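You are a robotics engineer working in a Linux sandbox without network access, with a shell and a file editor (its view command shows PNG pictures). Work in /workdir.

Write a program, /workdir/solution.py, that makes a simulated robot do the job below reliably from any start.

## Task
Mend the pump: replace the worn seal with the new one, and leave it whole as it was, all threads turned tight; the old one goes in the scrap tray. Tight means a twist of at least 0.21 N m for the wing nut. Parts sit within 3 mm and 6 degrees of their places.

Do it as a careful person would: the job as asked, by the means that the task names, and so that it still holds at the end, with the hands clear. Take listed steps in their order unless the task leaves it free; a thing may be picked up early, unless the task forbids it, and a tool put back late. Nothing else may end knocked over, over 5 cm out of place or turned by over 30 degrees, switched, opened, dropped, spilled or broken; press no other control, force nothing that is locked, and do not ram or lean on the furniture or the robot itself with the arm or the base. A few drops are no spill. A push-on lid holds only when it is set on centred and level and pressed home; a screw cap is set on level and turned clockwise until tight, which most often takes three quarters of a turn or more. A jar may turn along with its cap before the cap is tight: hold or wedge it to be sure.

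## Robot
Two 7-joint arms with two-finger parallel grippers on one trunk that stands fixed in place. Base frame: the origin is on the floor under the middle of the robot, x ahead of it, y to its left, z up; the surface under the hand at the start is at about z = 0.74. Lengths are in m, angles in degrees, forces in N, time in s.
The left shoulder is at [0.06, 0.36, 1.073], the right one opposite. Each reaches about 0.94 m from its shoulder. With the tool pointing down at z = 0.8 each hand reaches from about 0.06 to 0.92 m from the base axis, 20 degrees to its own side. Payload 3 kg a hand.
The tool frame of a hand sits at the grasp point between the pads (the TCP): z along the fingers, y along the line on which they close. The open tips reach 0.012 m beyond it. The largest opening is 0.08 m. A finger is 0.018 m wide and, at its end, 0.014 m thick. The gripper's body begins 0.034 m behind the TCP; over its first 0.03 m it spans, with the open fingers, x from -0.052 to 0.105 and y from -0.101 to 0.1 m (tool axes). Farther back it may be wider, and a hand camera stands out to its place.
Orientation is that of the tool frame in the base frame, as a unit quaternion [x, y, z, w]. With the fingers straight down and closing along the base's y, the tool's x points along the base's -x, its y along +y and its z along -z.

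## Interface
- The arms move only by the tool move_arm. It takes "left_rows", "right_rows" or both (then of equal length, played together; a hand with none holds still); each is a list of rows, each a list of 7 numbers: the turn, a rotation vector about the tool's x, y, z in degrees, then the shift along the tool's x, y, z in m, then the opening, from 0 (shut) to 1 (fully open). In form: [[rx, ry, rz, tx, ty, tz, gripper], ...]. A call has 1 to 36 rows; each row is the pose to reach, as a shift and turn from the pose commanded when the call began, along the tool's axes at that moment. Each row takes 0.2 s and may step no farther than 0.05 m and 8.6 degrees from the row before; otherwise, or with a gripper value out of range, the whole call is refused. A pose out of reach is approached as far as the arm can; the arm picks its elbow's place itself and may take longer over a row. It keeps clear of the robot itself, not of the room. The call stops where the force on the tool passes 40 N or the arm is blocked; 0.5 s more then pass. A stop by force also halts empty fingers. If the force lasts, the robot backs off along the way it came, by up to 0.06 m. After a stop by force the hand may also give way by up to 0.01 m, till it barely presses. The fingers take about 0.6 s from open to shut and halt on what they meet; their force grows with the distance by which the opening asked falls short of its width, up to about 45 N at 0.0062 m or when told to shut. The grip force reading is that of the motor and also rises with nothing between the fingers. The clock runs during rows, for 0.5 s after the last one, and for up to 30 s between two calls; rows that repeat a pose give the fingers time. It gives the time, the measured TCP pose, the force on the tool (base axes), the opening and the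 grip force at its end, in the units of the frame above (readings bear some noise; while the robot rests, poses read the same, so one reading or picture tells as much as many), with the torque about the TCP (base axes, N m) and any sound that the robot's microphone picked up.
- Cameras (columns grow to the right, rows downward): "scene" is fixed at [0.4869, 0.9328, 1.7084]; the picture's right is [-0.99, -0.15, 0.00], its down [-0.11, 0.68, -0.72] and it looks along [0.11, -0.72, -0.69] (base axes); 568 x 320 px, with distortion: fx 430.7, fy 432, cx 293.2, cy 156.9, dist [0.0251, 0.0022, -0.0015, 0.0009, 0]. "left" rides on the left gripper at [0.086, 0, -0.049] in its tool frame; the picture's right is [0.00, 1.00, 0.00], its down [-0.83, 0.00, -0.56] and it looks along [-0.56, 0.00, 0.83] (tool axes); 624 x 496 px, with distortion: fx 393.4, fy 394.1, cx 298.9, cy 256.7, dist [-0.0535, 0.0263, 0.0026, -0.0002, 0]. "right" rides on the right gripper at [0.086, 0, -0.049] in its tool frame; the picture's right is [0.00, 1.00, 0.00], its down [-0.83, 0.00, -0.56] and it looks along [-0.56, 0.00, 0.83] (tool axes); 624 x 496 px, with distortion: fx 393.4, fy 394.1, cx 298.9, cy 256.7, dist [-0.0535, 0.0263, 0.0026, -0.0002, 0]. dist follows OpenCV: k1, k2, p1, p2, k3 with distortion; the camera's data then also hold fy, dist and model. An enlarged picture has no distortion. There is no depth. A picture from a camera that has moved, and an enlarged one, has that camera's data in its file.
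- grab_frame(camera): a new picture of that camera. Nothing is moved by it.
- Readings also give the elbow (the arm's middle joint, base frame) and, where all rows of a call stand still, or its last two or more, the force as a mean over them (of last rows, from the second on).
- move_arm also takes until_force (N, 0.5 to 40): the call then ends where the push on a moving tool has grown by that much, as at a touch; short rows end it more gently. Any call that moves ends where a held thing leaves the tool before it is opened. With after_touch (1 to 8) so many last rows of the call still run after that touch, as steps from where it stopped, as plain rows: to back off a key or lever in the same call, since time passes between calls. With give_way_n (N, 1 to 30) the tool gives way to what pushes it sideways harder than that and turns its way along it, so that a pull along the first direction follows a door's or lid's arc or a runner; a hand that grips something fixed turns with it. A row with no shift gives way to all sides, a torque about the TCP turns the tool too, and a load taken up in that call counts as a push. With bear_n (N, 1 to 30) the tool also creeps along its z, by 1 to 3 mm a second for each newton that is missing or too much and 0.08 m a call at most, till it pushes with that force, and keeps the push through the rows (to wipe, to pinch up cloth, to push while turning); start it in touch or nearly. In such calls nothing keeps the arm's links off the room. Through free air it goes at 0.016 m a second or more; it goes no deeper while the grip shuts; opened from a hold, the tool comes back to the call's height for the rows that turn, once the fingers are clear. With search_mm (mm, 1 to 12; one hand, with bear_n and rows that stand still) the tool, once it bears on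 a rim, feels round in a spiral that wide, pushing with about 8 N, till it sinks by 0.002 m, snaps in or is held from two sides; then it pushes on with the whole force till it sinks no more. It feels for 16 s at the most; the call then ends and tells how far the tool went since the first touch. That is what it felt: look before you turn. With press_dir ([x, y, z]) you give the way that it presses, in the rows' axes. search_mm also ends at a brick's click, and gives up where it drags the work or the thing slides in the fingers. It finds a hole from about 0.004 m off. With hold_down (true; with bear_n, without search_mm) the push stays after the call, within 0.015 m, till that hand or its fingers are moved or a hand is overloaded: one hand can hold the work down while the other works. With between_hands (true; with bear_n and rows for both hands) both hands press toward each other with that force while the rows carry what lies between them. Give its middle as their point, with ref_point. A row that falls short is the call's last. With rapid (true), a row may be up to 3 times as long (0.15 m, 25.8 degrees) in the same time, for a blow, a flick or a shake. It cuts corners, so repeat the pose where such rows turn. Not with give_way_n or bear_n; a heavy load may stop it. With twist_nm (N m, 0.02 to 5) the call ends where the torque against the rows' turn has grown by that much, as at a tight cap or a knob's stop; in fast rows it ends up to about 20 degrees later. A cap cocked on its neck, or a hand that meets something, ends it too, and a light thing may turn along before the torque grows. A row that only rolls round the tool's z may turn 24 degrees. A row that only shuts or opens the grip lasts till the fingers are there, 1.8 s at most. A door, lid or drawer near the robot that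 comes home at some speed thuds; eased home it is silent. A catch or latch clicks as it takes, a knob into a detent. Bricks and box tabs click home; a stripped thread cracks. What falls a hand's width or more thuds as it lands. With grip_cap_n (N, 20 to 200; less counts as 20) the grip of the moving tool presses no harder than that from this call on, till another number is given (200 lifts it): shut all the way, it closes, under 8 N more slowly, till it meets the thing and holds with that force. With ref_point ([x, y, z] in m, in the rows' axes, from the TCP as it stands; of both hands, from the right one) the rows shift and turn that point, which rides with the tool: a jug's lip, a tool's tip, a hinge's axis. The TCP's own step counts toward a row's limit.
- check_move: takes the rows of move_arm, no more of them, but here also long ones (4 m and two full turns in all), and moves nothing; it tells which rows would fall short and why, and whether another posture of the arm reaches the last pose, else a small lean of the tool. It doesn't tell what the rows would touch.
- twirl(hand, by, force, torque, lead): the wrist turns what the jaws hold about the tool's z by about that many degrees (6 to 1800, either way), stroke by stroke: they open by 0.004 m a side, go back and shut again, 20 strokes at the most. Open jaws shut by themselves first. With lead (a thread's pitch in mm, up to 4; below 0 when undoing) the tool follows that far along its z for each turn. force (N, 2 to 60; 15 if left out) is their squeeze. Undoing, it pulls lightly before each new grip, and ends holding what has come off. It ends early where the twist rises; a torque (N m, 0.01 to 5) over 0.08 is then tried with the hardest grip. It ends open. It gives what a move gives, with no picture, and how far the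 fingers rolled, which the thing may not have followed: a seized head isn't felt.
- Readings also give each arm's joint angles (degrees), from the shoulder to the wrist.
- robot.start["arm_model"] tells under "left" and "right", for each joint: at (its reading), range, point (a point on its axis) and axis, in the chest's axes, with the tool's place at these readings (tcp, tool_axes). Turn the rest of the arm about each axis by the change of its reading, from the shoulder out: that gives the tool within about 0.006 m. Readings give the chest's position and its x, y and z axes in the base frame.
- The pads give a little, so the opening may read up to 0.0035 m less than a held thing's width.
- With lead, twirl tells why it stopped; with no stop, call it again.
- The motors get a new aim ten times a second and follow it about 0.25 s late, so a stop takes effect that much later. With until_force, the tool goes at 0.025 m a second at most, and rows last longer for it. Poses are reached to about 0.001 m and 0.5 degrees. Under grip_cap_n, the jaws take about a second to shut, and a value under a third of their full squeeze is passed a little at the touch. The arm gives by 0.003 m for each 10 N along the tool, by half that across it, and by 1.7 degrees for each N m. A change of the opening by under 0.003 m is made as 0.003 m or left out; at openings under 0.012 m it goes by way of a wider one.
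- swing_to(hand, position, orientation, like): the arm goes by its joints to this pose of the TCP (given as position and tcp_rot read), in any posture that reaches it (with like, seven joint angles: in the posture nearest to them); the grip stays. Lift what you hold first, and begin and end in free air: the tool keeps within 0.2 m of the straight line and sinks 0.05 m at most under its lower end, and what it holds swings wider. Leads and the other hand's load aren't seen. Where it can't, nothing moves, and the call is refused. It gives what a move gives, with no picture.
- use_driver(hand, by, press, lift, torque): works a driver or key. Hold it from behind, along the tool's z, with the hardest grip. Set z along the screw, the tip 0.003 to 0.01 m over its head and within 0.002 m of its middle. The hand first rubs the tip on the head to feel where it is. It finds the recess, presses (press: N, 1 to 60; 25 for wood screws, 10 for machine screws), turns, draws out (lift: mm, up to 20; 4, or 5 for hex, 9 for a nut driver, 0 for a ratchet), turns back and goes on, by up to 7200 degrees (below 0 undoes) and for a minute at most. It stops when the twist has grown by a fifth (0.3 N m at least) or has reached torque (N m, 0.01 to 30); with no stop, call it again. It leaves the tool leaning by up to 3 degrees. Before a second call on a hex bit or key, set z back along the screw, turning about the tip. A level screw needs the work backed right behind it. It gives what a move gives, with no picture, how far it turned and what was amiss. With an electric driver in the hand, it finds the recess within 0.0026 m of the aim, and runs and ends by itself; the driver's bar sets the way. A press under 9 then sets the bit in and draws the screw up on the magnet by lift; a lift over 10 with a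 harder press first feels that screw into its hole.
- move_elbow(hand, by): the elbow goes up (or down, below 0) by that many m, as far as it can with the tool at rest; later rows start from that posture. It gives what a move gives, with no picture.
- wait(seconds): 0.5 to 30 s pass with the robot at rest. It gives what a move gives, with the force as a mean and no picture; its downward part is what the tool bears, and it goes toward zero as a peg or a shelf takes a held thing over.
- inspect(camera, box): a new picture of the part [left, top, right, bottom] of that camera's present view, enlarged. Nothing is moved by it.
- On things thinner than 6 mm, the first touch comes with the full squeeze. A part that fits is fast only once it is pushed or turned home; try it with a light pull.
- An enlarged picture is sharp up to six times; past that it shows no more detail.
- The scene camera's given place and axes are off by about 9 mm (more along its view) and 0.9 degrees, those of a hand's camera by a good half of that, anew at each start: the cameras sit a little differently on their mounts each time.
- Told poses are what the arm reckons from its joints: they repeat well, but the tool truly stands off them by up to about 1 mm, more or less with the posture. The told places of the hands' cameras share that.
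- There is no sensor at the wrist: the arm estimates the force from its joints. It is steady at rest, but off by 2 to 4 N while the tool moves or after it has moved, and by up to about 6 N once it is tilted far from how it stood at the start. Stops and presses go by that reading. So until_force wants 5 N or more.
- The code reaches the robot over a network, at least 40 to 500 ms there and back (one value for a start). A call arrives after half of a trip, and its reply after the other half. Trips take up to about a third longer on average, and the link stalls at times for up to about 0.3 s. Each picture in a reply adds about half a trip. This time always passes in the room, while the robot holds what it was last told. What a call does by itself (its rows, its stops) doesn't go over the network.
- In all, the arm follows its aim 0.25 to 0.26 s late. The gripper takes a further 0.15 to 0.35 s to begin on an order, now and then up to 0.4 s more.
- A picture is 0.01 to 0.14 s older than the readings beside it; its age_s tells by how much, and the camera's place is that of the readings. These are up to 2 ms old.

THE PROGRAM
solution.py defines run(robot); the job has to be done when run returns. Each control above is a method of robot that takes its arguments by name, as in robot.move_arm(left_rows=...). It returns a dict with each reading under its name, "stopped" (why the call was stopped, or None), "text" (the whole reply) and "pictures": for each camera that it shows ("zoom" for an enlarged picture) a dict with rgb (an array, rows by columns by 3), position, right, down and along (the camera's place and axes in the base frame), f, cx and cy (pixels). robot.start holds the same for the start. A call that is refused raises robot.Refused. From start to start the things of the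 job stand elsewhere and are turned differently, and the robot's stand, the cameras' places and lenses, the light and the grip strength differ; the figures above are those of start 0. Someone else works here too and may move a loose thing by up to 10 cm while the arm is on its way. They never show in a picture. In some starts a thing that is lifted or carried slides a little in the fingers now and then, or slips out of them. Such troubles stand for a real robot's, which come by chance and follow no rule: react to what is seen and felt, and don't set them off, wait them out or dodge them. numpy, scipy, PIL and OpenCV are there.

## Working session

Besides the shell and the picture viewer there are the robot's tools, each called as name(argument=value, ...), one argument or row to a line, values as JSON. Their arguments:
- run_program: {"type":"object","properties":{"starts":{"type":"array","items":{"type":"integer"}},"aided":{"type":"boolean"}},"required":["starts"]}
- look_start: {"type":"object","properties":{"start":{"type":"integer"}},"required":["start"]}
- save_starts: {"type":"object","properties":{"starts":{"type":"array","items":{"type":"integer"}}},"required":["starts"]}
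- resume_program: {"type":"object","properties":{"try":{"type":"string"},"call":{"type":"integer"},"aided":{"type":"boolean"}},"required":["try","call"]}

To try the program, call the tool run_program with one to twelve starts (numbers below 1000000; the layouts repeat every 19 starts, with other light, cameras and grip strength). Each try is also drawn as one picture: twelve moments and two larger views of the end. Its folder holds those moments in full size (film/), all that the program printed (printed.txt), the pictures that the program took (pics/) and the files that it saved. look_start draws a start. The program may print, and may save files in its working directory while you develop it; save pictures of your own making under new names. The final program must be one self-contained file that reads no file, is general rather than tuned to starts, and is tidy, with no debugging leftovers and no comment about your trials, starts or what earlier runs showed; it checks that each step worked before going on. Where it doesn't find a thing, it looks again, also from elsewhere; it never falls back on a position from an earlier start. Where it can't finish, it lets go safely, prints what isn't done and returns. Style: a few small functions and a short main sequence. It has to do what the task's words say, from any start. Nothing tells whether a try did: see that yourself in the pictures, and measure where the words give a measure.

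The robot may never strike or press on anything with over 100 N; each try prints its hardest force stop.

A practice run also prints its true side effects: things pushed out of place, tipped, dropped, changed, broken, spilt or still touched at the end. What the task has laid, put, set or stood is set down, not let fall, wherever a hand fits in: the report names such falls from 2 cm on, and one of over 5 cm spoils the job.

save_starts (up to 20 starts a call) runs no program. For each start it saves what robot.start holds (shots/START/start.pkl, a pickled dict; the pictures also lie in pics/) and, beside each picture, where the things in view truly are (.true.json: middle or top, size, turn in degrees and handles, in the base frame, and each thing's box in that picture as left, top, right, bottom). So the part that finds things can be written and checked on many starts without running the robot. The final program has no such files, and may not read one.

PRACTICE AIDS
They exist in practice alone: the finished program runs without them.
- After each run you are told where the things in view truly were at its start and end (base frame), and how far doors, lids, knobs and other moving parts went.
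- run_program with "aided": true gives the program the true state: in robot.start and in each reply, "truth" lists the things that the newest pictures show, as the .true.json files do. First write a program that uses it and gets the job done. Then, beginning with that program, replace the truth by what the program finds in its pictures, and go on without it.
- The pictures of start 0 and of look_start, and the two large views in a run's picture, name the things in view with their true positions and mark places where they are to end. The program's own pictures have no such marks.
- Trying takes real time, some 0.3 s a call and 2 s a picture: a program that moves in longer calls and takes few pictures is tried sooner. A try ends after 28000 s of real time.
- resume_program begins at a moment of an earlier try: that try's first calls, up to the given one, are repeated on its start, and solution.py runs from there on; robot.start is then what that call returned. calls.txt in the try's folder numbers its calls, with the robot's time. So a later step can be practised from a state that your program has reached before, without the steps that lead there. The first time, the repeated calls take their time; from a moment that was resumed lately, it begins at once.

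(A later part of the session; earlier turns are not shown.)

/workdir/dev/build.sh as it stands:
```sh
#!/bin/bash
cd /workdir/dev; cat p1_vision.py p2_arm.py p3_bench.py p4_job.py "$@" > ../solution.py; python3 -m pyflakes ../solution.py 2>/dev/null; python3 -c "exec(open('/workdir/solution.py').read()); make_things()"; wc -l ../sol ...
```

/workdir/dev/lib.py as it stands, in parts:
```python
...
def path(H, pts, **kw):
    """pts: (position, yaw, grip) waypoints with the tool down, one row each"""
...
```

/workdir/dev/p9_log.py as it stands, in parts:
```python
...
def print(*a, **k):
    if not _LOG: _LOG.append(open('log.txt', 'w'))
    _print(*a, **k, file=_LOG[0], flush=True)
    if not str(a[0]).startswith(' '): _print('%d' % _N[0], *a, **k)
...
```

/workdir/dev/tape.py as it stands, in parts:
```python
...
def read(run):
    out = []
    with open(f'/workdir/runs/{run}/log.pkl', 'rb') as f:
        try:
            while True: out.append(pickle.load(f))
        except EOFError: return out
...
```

```bash
cd /workdir/runs; for d in 040_start391 040_start393; do echo == $d; n=$(grep -n "lower<press_on" $d/log.txt | head -1 | cut -d: -f1); sed -n "$((n-5)),$((n+20))p" $d/log.txt | grep -E "press_on|retainer|hold" | cut -c1-215; done; echo == 441; n=$(grep -n "lower<press_on" 050_start441/log.txt | head -1 | cut -d: -f1); sed -n "$((n-5)),$((n-1))p" 050_start441/log.txt | cut -c1-200; python3 - <<'E'
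import sys; sys.path.insert(0,'/workdir/dev')
from tape import *
t=read('050_start441'); print(t[518][2]['stopped']); print(t[518][2]['left_wrist_torque'],t[517][2]['left_wrist_torque'],t[517][2]['left_finger_force'])
for n in range(505,521): print(n,t[n][0],[ (x['name'][:18],x['centre']) for x in (t[n][2].get('truth') or []) if 'retainer' in x['name']], t[n][2].get('left_finger_force'))
E
```

```text
== 040_start391
    204 held retainer agree 0.40 [0.7246 0.0094 0.8419] yaw -0.0 tilt 0 TRUE [0.726, 0.01, 0.848] yaw -89.0 tilt 0
    204 hold changed [ 0.   -0.    1.05] yaw 0.0
  207 564s l lower<press_on n8 [0.7242 0.0094 0.8408] [ -0.2  -0.1 -20. ] F [1.6, 0.1, 1.4] Tz 0.08 gap 0.0165  stopped in row 8 (left hand): the force on the tool changed by as much as was asked; the commanded pose
  208 565s l lower<press_on n3 [0.7242 0.0095 0.8408] [ -0.2  -0.1 -20. ] F [1.4, 0.0, 1.2] Tz 0.03 gap 0.0165  stopped in row 3 (left hand): the force on the tool changed by as much as was asked; the commanded pose
  209 567s l press_on<persist n7 [0.7255 0.0092 0.8399] [ -0.2  -0.2 -20. ] F [-5.6, 4.1, 18.5] Tz 0.05 gap 0.0165  
  210 569s l press_on<persist n2 [0.7255 0.0093 0.8367] [ -0.2  -0.1 -20. ] F [-1.3, 1.9, 3.7] Tz -0.09 gap 0.0165  stopped in row 2 (left hand): the force on the tool passed its limit at 40 N (the readings are from
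  211 570s l comes_along<press_on n2 [0.7254 0.0093 0.837 ] [ -0.2   0.  -20. ] F [1.7, 0.2, -1.9] Tz -0.04 gap 0.0165  
  212 571s l press_on<persist n2 [0.7255 0.0093 0.8368] [ -0.2  -0.1 -20. ] F [-1.7, 2.0, 3.3] Tz -0.04 gap 0.0165  
    215 spot retainer span 0.004 agree 0.78 [0.7253 0.0094 0.8219] yaw -0.0 tilt 0 moved [ 0.8 -0.1  0. ] TRUE [0.725, 0.01, 0.83] yaw -94.0 tilt 0
    224 hold changed [ 0.   -0.   -0.09] yaw -1.9
== 040_start393
    236 held retainer agree 0.51 [0.6243 0.0604 0.8407] yaw 0.2 tilt 0 TRUE [0.625, 0.06, 0.847] yaw -90.0 tilt 0
    236 hold changed [0.   0.   0.07] yaw -0.0
  239 608s l lower<press_on n8 [0.6247 0.0598 0.8366] [  0.2  -0.2 -19.9] F [2.4, -2.5, 2.3] Tz 0.17 gap 0.0165 snap stopped in row 8 (left hand): the force on the tool changed by as much as was asked; the commanded
  240 610s l lower<press_on n2 [0.6246 0.0599 0.8366] [ -0.   -0.1 -19.8] F [2.6, -3.0, 0.5] Tz 0.16 gap 0.0165  
  241 611s l press_on<persist n4 [0.6246 0.0599 0.8365] [ -0.2  -0.2 -19.8] F [-2.2, -0.4, 12.1] Tz 0.21 gap 0.0165  
  242 612s l press_on<persist n2 [0.6246 0.0599 0.8364] [ -0.2  -0.3 -19.9] F [-4.0, 0.7, 16.6] Tz 0.16 gap 0.0165  
  243 613s l press_on<persist n2 [0.6246 0.0599 0.8363] [ -0.2  -0.3 -19.9] F [-4.7, 1.1, 18.3] Tz 0.15 gap 0.0165  
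  244 614s l press_on<persist n2 [0.6246 0.0599 0.8362] [ -0.2  -0.3 -19.9] F [-5.4, 1.7, 20.4] Tz 0.16 gap 0.0165  
  245 615s l press_on<persist n2 [0.6246 0.0598 0.8361] [ -0.3  -0.2 -19.9] F [-7.0, 2.5, 24.4] Tz 0.16 gap 0.0165  
  246 616s l press_on<persist n2 [0.625  0.0598 0.8363] [ -0.3  -0.2 -19.9] F [-7.5, 3.0, 26.2] Tz 0.17 gap 0.0165  
  247 617s l press_on<persist n2 [0.625  0.0596 0.8355] [ -0.3  -0.3 -19.9] F [-8.8, 3.8, 29.2] Tz 0.15 gap 0.0165  
  248 618s l press_on<persist n2 [0.6251 0.0596 0.8355] [ -0.4  -0.5 -19.9] F [-7.0, 2.5, 29.6] Tz 0.15 gap 0.0165  
  249 618s l press_on<persist n2 [0.6251 0.0595 0.8354] [ -0.4  -0.5 -19.9] F [-8.8, 3.3, 33.6] Tz 0.16 gap 0.0165  
  250 620s l press_on<persist n2 [0.6251 0.0595 0.8353] [ -0.5  -0.6 -19.9] F [-9.7, 3.9, 35.7] Tz 0.15 gap 0.0165  
  251 620s l press_on<persist n2 [0.6251 0.0595 0.8353] [ -0.3  -0.6 -19.9] F [-3.1, 0.3, 7.9] Tz 0.18 gap 0.0165  stopped in row 2 (left hand): the force on the tool passed its limit at 40 N (the readings are from 
  252 622s l comes_along<press_on n2 [0.625  0.0596 0.8354] [ -0.1   0.1 -20. ] F [5.0, -4.0, -7.0] Tz 0.12 gap 0.0165  
  253 622s l press_on<persist n2 [0.625  0.0596 0.8354] [ -0.2   0.2 -19.9] F [2.0, -2.6, -0.5] Tz 0.14 gap 0.0165  
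    256 spot retainer span 0.004 agree 0.73 [0.6246 0.0598 0.8221] yaw 0.1 tilt 0 moved [-0.1 -0.1  0. ] TRUE [0.625, 0.06, 0.828] yaw -87.0 tilt 0
== 441
  503 1147s l travel<bring n15 [0.6757 0.1596 0.856 ] [  0.    0.2 -19.8] F [-1.8, 0.3, -1.5] Tz 0.37 gap 0.0168  
    504 held retainer agree 0.54 [ 0.     -0.0001  0.0143] yaw 165.0 tilt 180 TRUE [0.675, 0.159, 0.848] yaw -94.0 tilt 0
    504 hold changed [-0.04 -0.14  0.19] yaw 0.0
  505 1148s l settle<bring n2 [0.6757 0.1596 0.856 ] [  0.    0.2 -19.8] F [-1.8, 0.3, -1.4] Tz 0.38 gap 0.0168  
  506 swing err [ 0.1 -0.3  0.6] 
stopped in row 2 (left hand): the force on the tool passed its limit at 41 N (the readings are from after the stop); the commanded pose is now the measured one
[0.11, -0.03, 0.27] [0.09, -0.1, 0.27] 35.6
505 move_arm [('impeller retainer', [0.676, 0.159, 0.848])] 36.2
506 swing_to [('impeller retainer', [0.676, 0.159, 0.848])] 36.0
507 move_arm [('impeller retainer', [0.676, 0.159, 0.834])] 36.0
508 move_arm [('impeller retainer', [0.676, 0.159, 0.834])] 36.3
509 move_arm [('impeller retainer', [0.676, 0.16, 0.829])] 36.6
510 move_arm [('impeller retainer', [0.676, 0.16, 0.829])] 36.3
511 move_arm [('impeller retainer', [0.676, 0.16, 0.829])] 36.2
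512 move_arm [('impeller retainer', [0.676, 0.16, 0.829])] 36.0
513 move_arm [('impeller retainer', [0.676, 0.16, 0.829])] 36.2
514 move_arm [('impeller retainer', [0.676, 0.16, 0.829])] 36.5
515 move_arm [('impeller retainer', [0.676, 0.16, 0.829])] 35.9
516 move_arm [('impeller retainer', [0.676, 0.16, 0.829])] 36.1
517 move_arm [('impeller retainer', [0.676, 0.16, 0.829])] 35.6
518 move_arm [('impeller retainer', [0.676, 0.16, 0.83])] 35.8
519 move_arm [('impeller retainer', [0.676, 0.16, 0.832])] 35.9
520 move_arm [('impeller retainer', [0.675, 0.16, 0.83])] 36.5
```

```bash
cd /workdir/runs; echo "true retainer after leave, and first-contact TCP height:"; for d in 040_* 042_* 047_* 050_start441; do a=$(grep "lower<press_on" $d/log.txt | tail -1 | sed -E 's/.*n[0-9]+ \[([^]]*)\].*/\1/' | awk '{print $3}'); b=$(grep "spot retainer span 0.004" $d/log.txt | tail -1 | sed -E 's/.*TRUE//'); g=$(grep "l press_on<" $d/log.txt | head -1 | sed -E 's/.*gap ([0-9.]+).*/\1/'); echo "$d $a $g $b"; done | cut -c1-80 | column -c 200
```

```text
true retainer after leave, and first-contact TCP height:bash: column: command not found
```

```bash
cd /workdir/dev
cat resume.sh; ./build.sh p9_log.py
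```

```text
#!/bin/bash
# resume.sh RUN CALL: build a solution that replays the tape up to CALL and then goes on live
cd /workdir/dev; echo "REPLAY = ('$1', $2)" > /tmp/rep.py; ./build.sh p9_log.py /tmp/rep.py
1407 ../solution.py
```

run_program(
  starts=[441,391],
  aided=true,
)

```text
start 441: the program ran to its end; ended at 994 s after 399 calls; force stops 0; side effects: none; picture: runs/051_start441/film.png
truly, at the start (base frame, m): new seal middle [0.691, -0.028, 0.747], turned 32.0 degrees; three eared casing middle [0.676, 0.16, 0.823], turned -90.0 degrees; impeller retainer middle [0.675, 0.16, 0.828], turned -90.0 degrees; wing nut middle [0.726, 0.16, 0.826], turned -90.0 degrees; wing nut middle [0.653, 0.206, 0.826], turned -90.0 degrees; wing nut middle [0.653, 0.114, 0.826], turned -90.0 degrees; scrap top [0.548, 0.119, 0.744], turned 92.0 degrees; scrap tray middle [0.548, 0.119, 0.751], turned 92.0 degrees
truly, at the end (base frame, m): new seal middle [0.675, 0.16, 0.796], turned 28.0 degrees; three eared casing middle [0.676, 0.16, 0.823], turned -89.0 degrees; impeller retainer middle [0.675, 0.16, 0.828], turned -93.0 degrees; wing nut middle [0.726, 0.16, 0.826], turned -52.0 degrees; wing nut middle [0.653, 0.206, 0.826], turned 41.0 degrees; wing nut middle [0.653, 0.114, 0.826], turned 34.0 degrees; worn seal middle [0.549, 0.116, 0.751], turned -91.0 degrees; scrap top [0.548, 0.119, 0.744], turned 92.0 degrees
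397 The pump is mended and the worn seal is in the tray.

start 391: the program ran to its end; ended at 963 s after 392 calls; force stops 0; side effects: none; picture: runs/051_start391/film.png
truly, at the start (base frame, m): new seal middle [0.657, 0.157, 0.747], turned 103.0 degrees; three eared casing middle [0.726, 0.01, 0.823], turned -90.0 degrees; wing nut middle [0.776, 0.01, 0.826], turned -90.0 degrees; wing nut middle [0.703, 0.056, 0.826], turned -90.0 degrees; wing nut middle [0.703, -0.036, 0.826], turned -90.0 degrees; scrap top [0.601, -0.11, 0.744], turned -14.0 degrees; scrap tray middle [0.601, -0.11, 0.751], turned -14.0 degrees
truly, at the end (base frame, m): new seal middle [0.725, 0.01, 0.796], turned 96.0 degrees; three eared casing middle [0.726, 0.01, 0.823], turned -89.0 degrees; wing nut middle [0.776, 0.01, 0.826], turned -30.0 degrees; wing nut middle [0.703, 0.056, 0.826], turned 44.0 degrees; wing nut middle [0.703, -0.036, 0.826], turned 44.0 degrees; worn seal middle [0.601, -0.114, 0.751], turned -88.0 degrees; scrap top [0.601, -0.11, 0.744], turned -14.0 degrees
390 The pump is mended and the worn seal is in the tray.
```

```bash
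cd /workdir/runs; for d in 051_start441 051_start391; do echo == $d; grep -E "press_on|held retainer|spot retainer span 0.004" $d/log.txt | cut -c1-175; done
```

```text
== 051_start441
    210 held retainer agree 0.54 [ 0.     -0.0004  0.0146] yaw 165.0 tilt 180 TRUE [0.674, 0.159, 0.848] yaw -95.0 tilt 0
  213 564s l lower<press_on n8 [0.6756 0.1601 0.8376] [  0.1  -0.  -20.1] F [-1.2, 0.6, 0.4] Tz 0.26 gap 0.0168  stopped in row 8 (left hand): the force on the tool changed by
  214 565s l lower<press_on n2 [0.6757 0.1601 0.8376] [  0.1  -0.  -20.1] F [-1.3, 0.7, 2.0] Tz 0.27 gap 0.0168  
  215 566s l press_on<persist n4 [0.6761 0.1599 0.8374] [  0.1  -0.1 -20.1] F [-6.6, 2.8, 13.9] Tz 0.28 gap 0.0168  
  216 568s l press_on<persist n2 [0.6761 0.1599 0.8374] [  0.1  -0.1 -20.1] F [-7.5, 3.1, 15.9] Tz 0.27 gap 0.0168  
  217 569s l press_on<persist n2 [0.6761 0.1599 0.8374] [  0.1  -0.2 -20.2] F [-9.2, 3.7, 19.9] Tz 0.27 gap 0.0168  
  218 570s l press_on<persist n2 [0.6761 0.1599 0.8373] [  0.1  -0.2 -20.2] F [-10.2, 4.0, 21.7] Tz 0.26 gap 0.0168  
  219 571s l press_on<persist n2 [0.6762 0.1598 0.8359] [  0.1  -0.2 -20.2] F [-10.9, 3.5, 25.3] Tz 0.24 gap 0.0168 snap 
  220 572s l comes_along<press_on n2 [0.6761 0.1599 0.8358] [  0.1  -0.1 -20.3] F [6.4, -1.8, -9.5] Tz 0.22 gap 0.0165  
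  221 573s l press_on<persist n2 [0.676  0.16   0.8358] [  0.2  -0.2 -20.1] F [-1.0, -0.2, -2.3] Tz 0.22 gap 0.0165  
    224 spot retainer span 0.004 agree 0.75 [0.6756 0.1599 0.8219] yaw -5.1 tilt 0 moved [0.  0.3 0. ] TRUE [0.675, 0.16, 0.828] yaw -93.0 tilt 0
== 051_start391
    206 held retainer agree 0.39 [0.     0.     0.0147] yaw 165.0 tilt 180 TRUE [0.726, 0.01, 0.847] yaw -94.0 tilt 0
  209 550s l lower<press_on n8 [0.7249 0.0096 0.8416] [ -0.1   0.1 -20.1] F [0.2, 1.6, 1.1] Tz 0.14 gap 0.0165  stopped in row 8 (left hand): the force on the tool changed by 
  210 551s l lower<press_on n3 [0.7246 0.0095 0.8379] [ -0.1   0.  -20.1] F [-0.2, 1.4, 2.9] Tz 0.0 gap 0.0165  
  211 552s l press_on<persist n4 [0.7246 0.0095 0.8378] [ -0.1  -0.1 -20. ] F [-5.1, 4.2, 13.0] Tz 0.0 gap 0.0165  
  212 554s l press_on<persist n2 [0.7246 0.0095 0.8377] [ -0.1  -0.1 -20. ] F [-6.6, 5.0, 16.4] Tz -0.01 gap 0.0165  
  213 555s l press_on<persist n2 [0.7246 0.0094 0.8377] [ -0.1  -0.1 -20. ] F [-7.6, 5.5, 18.0] Tz 0.0 gap 0.0165  
  214 556s l press_on<persist n2 [0.7246 0.0094 0.8377] [ -0.1  -0.1 -20. ] F [-9.3, 6.6, 21.4] Tz 0.0 gap 0.0165  
  215 557s l press_on<persist n2 [0.7246 0.0094 0.8376] [ -0.1  -0.1 -20. ] F [-10.1, 7.0, 23.1] Tz 0.0 gap 0.0165  
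  216 558s l press_on<persist n2 [0.7247 0.0094 0.8375] [ -0.2  -0.3 -20.1] F [-10.9, 7.5, 24.6] Tz 0.0 gap 0.0165  
  217 559s l press_on<persist n2 [0.7251 0.0094 0.8359] [ -0.3  -0.3 -20. ] F [-10.6, 7.8, 24.7] Tz 0.09 gap 0.0165 snap 
  218 560s l comes_along<press_on n2 [0.7251 0.0094 0.8359] [ -0.1   0.  -20.1] F [7.4, -1.4, -8.4] Tz 0.08 gap 0.0165  
  219 561s l press_on<persist n2 [0.725  0.0095 0.8359] [  0.1  -0.  -20.2] F [0.7, 1.3, -2.1] Tz 0.07 gap 0.0165  
    222 spot retainer span 0.004 agree 0.77 [0.7246 0.0097 0.8219] yaw -5.2 tilt 0 moved [0.1 0.2 0. ] TRUE [0.725, 0.01, 0.828] yaw -92.0 tilt 0
```

```bash
cd /workdir/dev; ls; wc -l p*.py; cat p4_job.py
```

```text
ba.py
build.sh
d1.py
d2.py
dims.py
e1.py
held.py
inj.py
lib.py
mont.py
mounts.pkl
old
old1
p1_vision.py
p2_arm.py
p3_bench.py
p4_job.py
p9_log.py
replay.py
resume.sh
spots.py
t1.py
t2.py
t3.py
t4.py
t5.py
t6.py
t7.py
t_ends.py
t_ends2.py
t_ends3.py
t_ends4.py
t_flip.py
t_hard.py
t_held.py
tape.py
vis0.py
x1.py
x2.py
x3.py
x4.py
  436 p1_vision.py
  185 p2_arm.py
  311 p3_bench.py
  351 p4_job.py
  124 p9_log.py
 1407 total


# Getting to know the bench

def find_pump(bench):
    left, pump = bench.left, replace(bench.pump, shape=WHOLE_PUMP, symmetry=90, pose=upright(0.65, 0.1, bench.height))
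    for x, y in ((0.38, 0.3), (0.38, 0.0), (0.54, 0.1)):
        bench.travel(left, np.array([x, y, 1.1, 0, 0, 0]))
        bench.views.insert(0, left.look())
    bench.wood = np.median(bench.views[0].log, axis=(0, 1))
    for view in bench.views:
        score, pose = search(view, pump, 0.35, bench.wood)
        if score > 0.33:
            return replace(pump, pose=pose)
    raise Lost('the pump is nowhere to be seen')


def feel_height(left, pump):
    """The height of the bench, from a touch on the top of the pump."""
    top = np.array([*carry(pump.pose, (0, 0, max(pump.shape.tops) + TIP)), 0, 0, 20])
    left.go(shifted(top, z=0.012), opening=0.022)
    if left.lower(shifted(top, z=-0.015), 5):
        raise Trouble('the top of the pump cannot be felt')
    height = left.read('position')[2] - TIP - max(pump.shape.tops)
    left.go(shifted(top, z=0.05))
    return height


def calibrate_left(bench, pump):
    """Fit the pump's pose and the left camera's mount to pictures of the pump from all round."""
    left, views = bench.left, []
    for x, y, z, yaw in ((-0.06, -0.13, 0.32, 0), (-0.06, 0.13, 0.32, 0), (-0.03, 0.03, 0.2, 70), (-0.04, 0, 0.2, 0),
                         (0, -0.03, 0.2, -80), (0, 0, 0.21, -170), (0, 0, 0.16, -110), (0, 0, 0.16, 20)):
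        left.move([*(pump.pose[:3, 3] + (x, y, z)), 0, 0, yaw])
        views.append(left.look(pump.middle, 0.2 if z > 0.3 else 0.09))
    pump.pose = triangulate(views, pump, 0.025, 0.004, (0, 1, 5), calibrate=True)
    pump.pose = max((pump.pose @ upright(yaw=turn) for turn in range(0, 360, 90)),
                    key=lambda pose: agreement(views, replace(pump, pose=pose)))
    pump.pose[2, 3] = bench.height = feel_height(left, pump)
    pump.pose = triangulate(views, pump, 0.025, 0.004, (0, 1, 5), calibrate=True)
    if agreement(views, pump) < 0.45:
        raise Trouble('the pictures do not show the pump clearly')
    bench.views += views[:2]
    for each in (left, *bench.views):
        each.mount = views[0].mount


def calibrate_right(bench, pump):
    views = []
    for x, y, yaw in ((-0.05, -0.17, 80), (-0.14, -0.1, 50), (-0.14, -0.1, 15)):
        bench.travel(bench.right, np.array([*(pump.pose[:3, 3] + (x, y, 0.22)), 0, 0, yaw]))
        views.append(bench.right.look(pump.middle, 0.11))
    triangulate(views, pump, 0.025, 0.004, (), calibrate=True)
    bench.right.mount = views[0].mount


def survey(bench):
    pump = find_pump(bench)
    calibrate_left(bench, pump)
    bench.pump.pose = pump.pose
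    for part in bench.things.values():
        if part.seat is not None and part.name != 'new seal':
            part.pose = bench.seat(part)
    for name, ahead in (('leaflet', 0.15), ('tray', 0), ('new seal', 0)):
        thing = bench.things[name]
        thing.pose = upright(*pump.pose[:3, 3] + (ahead, 0, 0))
        for view in bench.views:
            view.blockers = [*map(replace, bench.others(thing)), *view.blockers[-2:]]
        seen, pose = max((spot(view, thing, 0.33, bench.wood) for view in bench.views[:1] + bench.views[3:]),
                         key=lambda find: find[0])
        if seen > SEEN:
            thing.pose = pose
        else:
            hunt(bench, thing)
    calibrate_right(bench, pump)


# Taking the pump apart

def over(part, yaw, height=0.0):
    """The aim at which a part is gripped from straight above, or one that much higher."""
    return np.array([*carry(part.pose, (0, 0, part.grip + height)), 0, 0, yaw])


def wing_yaw(nut, least):
    """The yaw, from the least one on, at which the fingers lie along a nut's wings."""
    return least + (yaw_of(nut.pose) - least) % 180


def seated(bench, part):
    """Whether the left camera shows a part at its place in the pump."""
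    seat = bench.seat(part)
    part.pose = seat @ upright(yaw=yaw_of(between(seat, part.pose)))
    return bench.sight(bench.left, part, 0.004) and np.linalg.norm(part.pose[:3, 3] - seat[:3, 3]) < 0.002


def stroke_end(nut):
    """The higher yaw of a nut's strokes: there the fingers open past the casing's neck, not against it."""
    outward = np.degrees(np.arctan2(nut.seat[1, 3], nut.seat[0, 3]))
    return np.clip((outward + 60) % 180 - 60, -20, 80)


def stroke(start, yaw):
    """Steps that turn a nut to a yaw and follow its thread."""
    end = shifted(start, z=PITCH * (yaw - start[5]) / 360, yaw=yaw - start[5])
    return [(aim, 0) for aim in line(start, end, turn=22.5)]


def regrip(start, yaw, gap):
    """Steps that let go of a nut, swing back over its wings and shut on it again at another yaw."""
    end = shifted(start, yaw=yaw - start[5])
    swing = [shifted(start, z=0.018), *line(shifted(start, z=0.018), shifted(end, z=0.018), turn=22.5)]
    return [(start, 0)] + [(aim, gap) for aim in (start, *swing, swing[-1], end, end)] + [(end, 0)]


def comes_along(arm, steps):
    """Run steps and then pull a little. Tells whether the hand rose, or what it holds is fast."""
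    pulled = shifted(steps[-1][0], z=0.0045)
    if not arm.play(steps + [(pulled, 0)]):
        raise Trouble(f'the {arm.load.name} jams: {arm.reply["stopped"]}')
    return arm.read('position')[2] > pulled[2] - 0.0015


def unscrew(bench, nut):
    left, end, seat = bench.left, stroke_end(nut), bench.seat(nut)
    bench.travel(left, over(nut, wing_yaw(nut, end - 200), HOVER), nut.opening)
    bench.sight(left, nut)
    take(bench, nut, left, over(nut, wing_yaw(nut, end - 200)), nut.opening)
    steps = [(shifted(left.aim, *(seat[:2, 3] - left.aim[:2])), 0)]
    for _ in range(20):
        steps += stroke(steps[-1][0], end)
        if steps[-1][0][2] < seat[2, 3] + nut.grip + THREAD - 0.0005:
            left.play(steps)
        elif comes_along(left, steps):
            return
        steps = regrip(steps[-1][0], end - 180, nut.opening)
    left.let_go(nut)
    raise Trouble(f'the {nut.name} does not come off')


def lift(bench, height):
    """Draw the left hand's load up its shaft or studs, till its foot is at a height over the bench."""
    left, part = bench.left, bench.left.load
    if not left.move(shifted(left.aim, z=bench.height + height + part.grip - left.aim[2]), step=0.004):
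        left.let_go(part)
        raise Trouble(f'the {part.name} is stuck')


def pull_off(bench, part):
    take(bench, part, bench.left, over(part, -20), part.opening)
    lift(bench, 0.1)


def prise_off(bench, impeller):
    """Lift the impeller off the shaft's hexagon, and rock it till the seal that clings under it lets go."""
    left = bench.left
    seals = [seal for seal in bench.others() if seal.shape is SEAL and bench.on_pump(seal)]
    take(bench, impeller, left, over(impeller, -20), impeller.opening)
    for angle in (12, 14, 16):
        lift(bench, 0.084)
        pivot = upright(z=impeller.grip - 0.003)
        rocks = [pivot @ frame(turn=(turn, 0, 0)) @ np.linalg.inv(pivot) for turn in (angle, -angle)]
        left.move(*(left.aim_for(tool_pose(left.aim) @ rock) for rock in rocks), left.aim, turn=4)
        lift(bench, 0.103)
        if all(seated(bench, seal) for seal in seals):
            return
    lift(bench, 0.064)
    left.let_go(impeller)
    raise Trouble('the seal does not let go of the impeller')


def remove(bench, part):
    """Get a part off the pump and onto the bench."""
    if bench.on_pump(part):
        {NUT: unscrew, IMPELLER: prise_off}.get(part.shape, pull_off)(bench, part)
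        park(bench, bench.left, bench.left)
    elif not bench.stands(part) or bench.pump.distance(part.middle) < 0.03 + part.shape.radius:
        park(bench, pick(bench, part, bench.left)[0], bench.left)


def in_tray(tray, thing):
    return np.all(np.abs(carry(np.linalg.inv(tray.pose), thing.middle)) < (0.044, 0.033, 0.02))


def scrap(bench, seal):
    tray = bench.things['tray']
    if in_tray(tray, seal):
        return
    arm = bench.left if bench.left.reaches(np.array([*tray.middle + (0.02, 0, 0), 0, 0, 0])) else bench.right
    if bench.on_pump(seal):
        pull_off(bench, seal)
        if arm is bench.right:
            park(bench, bench.left, arm)
    if not arm.load:
        fetch(bench, arm, seal, squarely=False)
    set_down(bench, arm, carry(tray.pose, sorted(grid(0.015, 0.015) + (0, 0, 0.004), key=np.linalg.norm)), tray)
    if not bench.sight(arm, tray, 0.015):
        hunt(bench, tray)
    if not in_tray(tray, seal):
        raise Trouble(f'the {seal.name} is not in the tray')


# Putting it together

def seating(bench, part, yaw):
    """The aim, as near to a yaw as the part allows, at which the left hand holds it on its seat."""
    aims = [bench.left.aim_for(bench.seat(part) @ upright(yaw=turn) @ np.linalg.inv(bench.left.hold))
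            for turn in range(0, 360, {IMPELLER: 60, COVER: 360}.get(part.shape, 1))]
    return min(aims, key=lambda aim: abs(aim[5] - yaw))


def bring(bench, part, height, yaw=-20):
    """Fetch a part and hold it over its seat, its foot at a height over the bench. Gives the aim that seats it."""
    left = bench.left
    if bench.on_pump(part):
        remove(bench, part)
    fetch(bench, left, part)
    bench.travel(left, shifted(seating(bench, part, yaw), z=height - part.seat[2, 3]))
    left.check_hold()
    aim = seating(bench, part, yaw)
    left.settle(shifted(aim, z=height - part.seat[2, 3]))
    return aim


def leave(bench, part):
    """Let go of a part in the pump, and see that it sits at its place."""
    part.pose = bench.left.pose() @ bench.left.hold
    bench.left.let_go(part)
    if not seated(bench, part):
        raise Trouble(f'the {part.name} is not in its place')


def slide_on(bench, part):
    """Lower a part onto its seat. Where it catches on an edge, try a little to each side."""
    left = bench.left
    aim = bring(bench, part, 0.101)
    for x, y, _ in ((0, 0, 0), *ring(0.0008, 0, sides=5)):
        left.move(shifted(aim, x, y, left.aim[2] - aim[2] + 0.001))
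        left.lower(shifted(aim, x, y), 14)
        if left.read('position')[2] < aim[2] + 0.005:
            return leave(bench, part)
    raise Trouble(f'the {part.name} does not go home')


def press_on(bench, part):
    left = bench.left
    aim = bring(bench, part, 0.101)
    left.lower(aim, 10)
    for depth in np.arange(0.006, 0.022, 0.0015):
        if not left.move(shifted(aim, z=-depth), step=0.002) or left.reply.get('heard'):
            break
    if comes_along(left, [(aim, 0)]):
        raise Trouble(f'the {part.name} does not go home')
    left.move(aim)
    leave(bench, part)


def run_down(left, nut, steps, bottom):
    """Turn a nut stroke by stroke till the twist rises near the bottom of its thread, or twice in one stroke."""
    for _ in range(16):
        start, end = steps[-1][0], steps[-1][0][5]
        left.play(regrip(start, end + 180, nut.opening))
        steps = stroke(left.aim, end)
        if not left.play(steps, twist_nm=0.35):
            if steps[-1][0][2] < bottom or not left.play(stroke(left.aim, end), twist_nm=0.35):
                return


def tighten(bench, nut):
    """Take a nut by its wings and turn it till the twist is well over what is asked, or prises the fingers apart."""
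    left = bench.left
    for _ in range(3):
        aim = over(nut, wing_yaw(nut, -100), 0.009)
        left.settle(backed(aim, 0.02))
        left.lower(aim)
        prised, tight = left.grip(0) + 0.0012, False
        enough = max(0, left.read('wrist_torque')[2]) + TIGHT
        while left.aim[5] > -195 and not tight:
            left.move(shifted(left.aim, yaw=-5))
            tight = left.read('wrist_torque')[2] > enough or left.read('finger_gap') > prised
        nut.pose = bench.seat(nut) @ upright(yaw=left.aim[5])
        left.let_go(nut)
        if tight and seated(bench, nut):
            return
    raise Trouble(f'the {nut.name} does not get tight')


def screw_on(bench, nut):
    left = bench.left
    home = bring(bench, nut, 0.098, stroke_end(nut))
    start = shifted(home, z=THREAD - 0.0002)
    left.lower(start, 10)
    steps = stroke(start, start[5] - 180)
    if comes_along(left, steps):
        raise Trouble(f'the {nut.name} does not take the thread')
    run_down(left, nut, steps, home[2] + 0.0005)
    leave(bench, nut)
    tighten(bench, nut)


# The job

def persist(step, bench, part):
    """Do a step. After a trouble put down what is held, look for the part and begin the step again."""
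    for attempt in range(10):
        try:
            for arm in (bench.left, bench.right):
                if arm.load:
                    park(bench, arm, bench.left)
            if attempt:
                hunt(bench, part)
            return step(bench, part)
        except Lost:
            raise
        except Trouble as trouble:
            print('Trying again:', trouble)
    raise Trouble(f'too many troubles with the {part.name}')


def withdraw(bench):
    """Put down whatever is still held, and take both hands away."""
    for arm in (bench.left, bench.right):
        with suppress(Trouble):
            if arm.load:
                park(bench, arm, arm)
        with suppress(Trouble):
            if arm.load:
                arm.lower(shifted(arm.aim, z=bench.height - arm.aim[2]))
                arm.let_go(arm.load)
        with suppress(Trouble):
            bench.travel(arm, arm.home)


NUTS = ['wing nut 1', 'wing nut 2', 'wing nut 3']
STEPS = [*((remove, name) for name in (*NUTS, 'casing', 'retainer', 'impeller')), (scrap, 'worn seal'),
         (slide_on, 'new seal'), (slide_on, 'impeller'), (press_on, 'retainer'), (slide_on, 'casing'),
         *((screw_on, name) for name in reversed(NUTS))]


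def run(robot):
    bench, steps = Bench(robot), list(STEPS)
    try:
        survey(bench)
        while steps:
            step, name = steps[0]
            persist(step, bench, bench.things[name])
            steps.pop(0)
        print('The pump is mended and the worn seal is in the tray.')
    except Trouble as trouble:
        print(f'Stopped because {trouble}. Not done:', '; '.join(f'{step.__name__} {name}' for step, name in steps))
    withdraw(bench)
```

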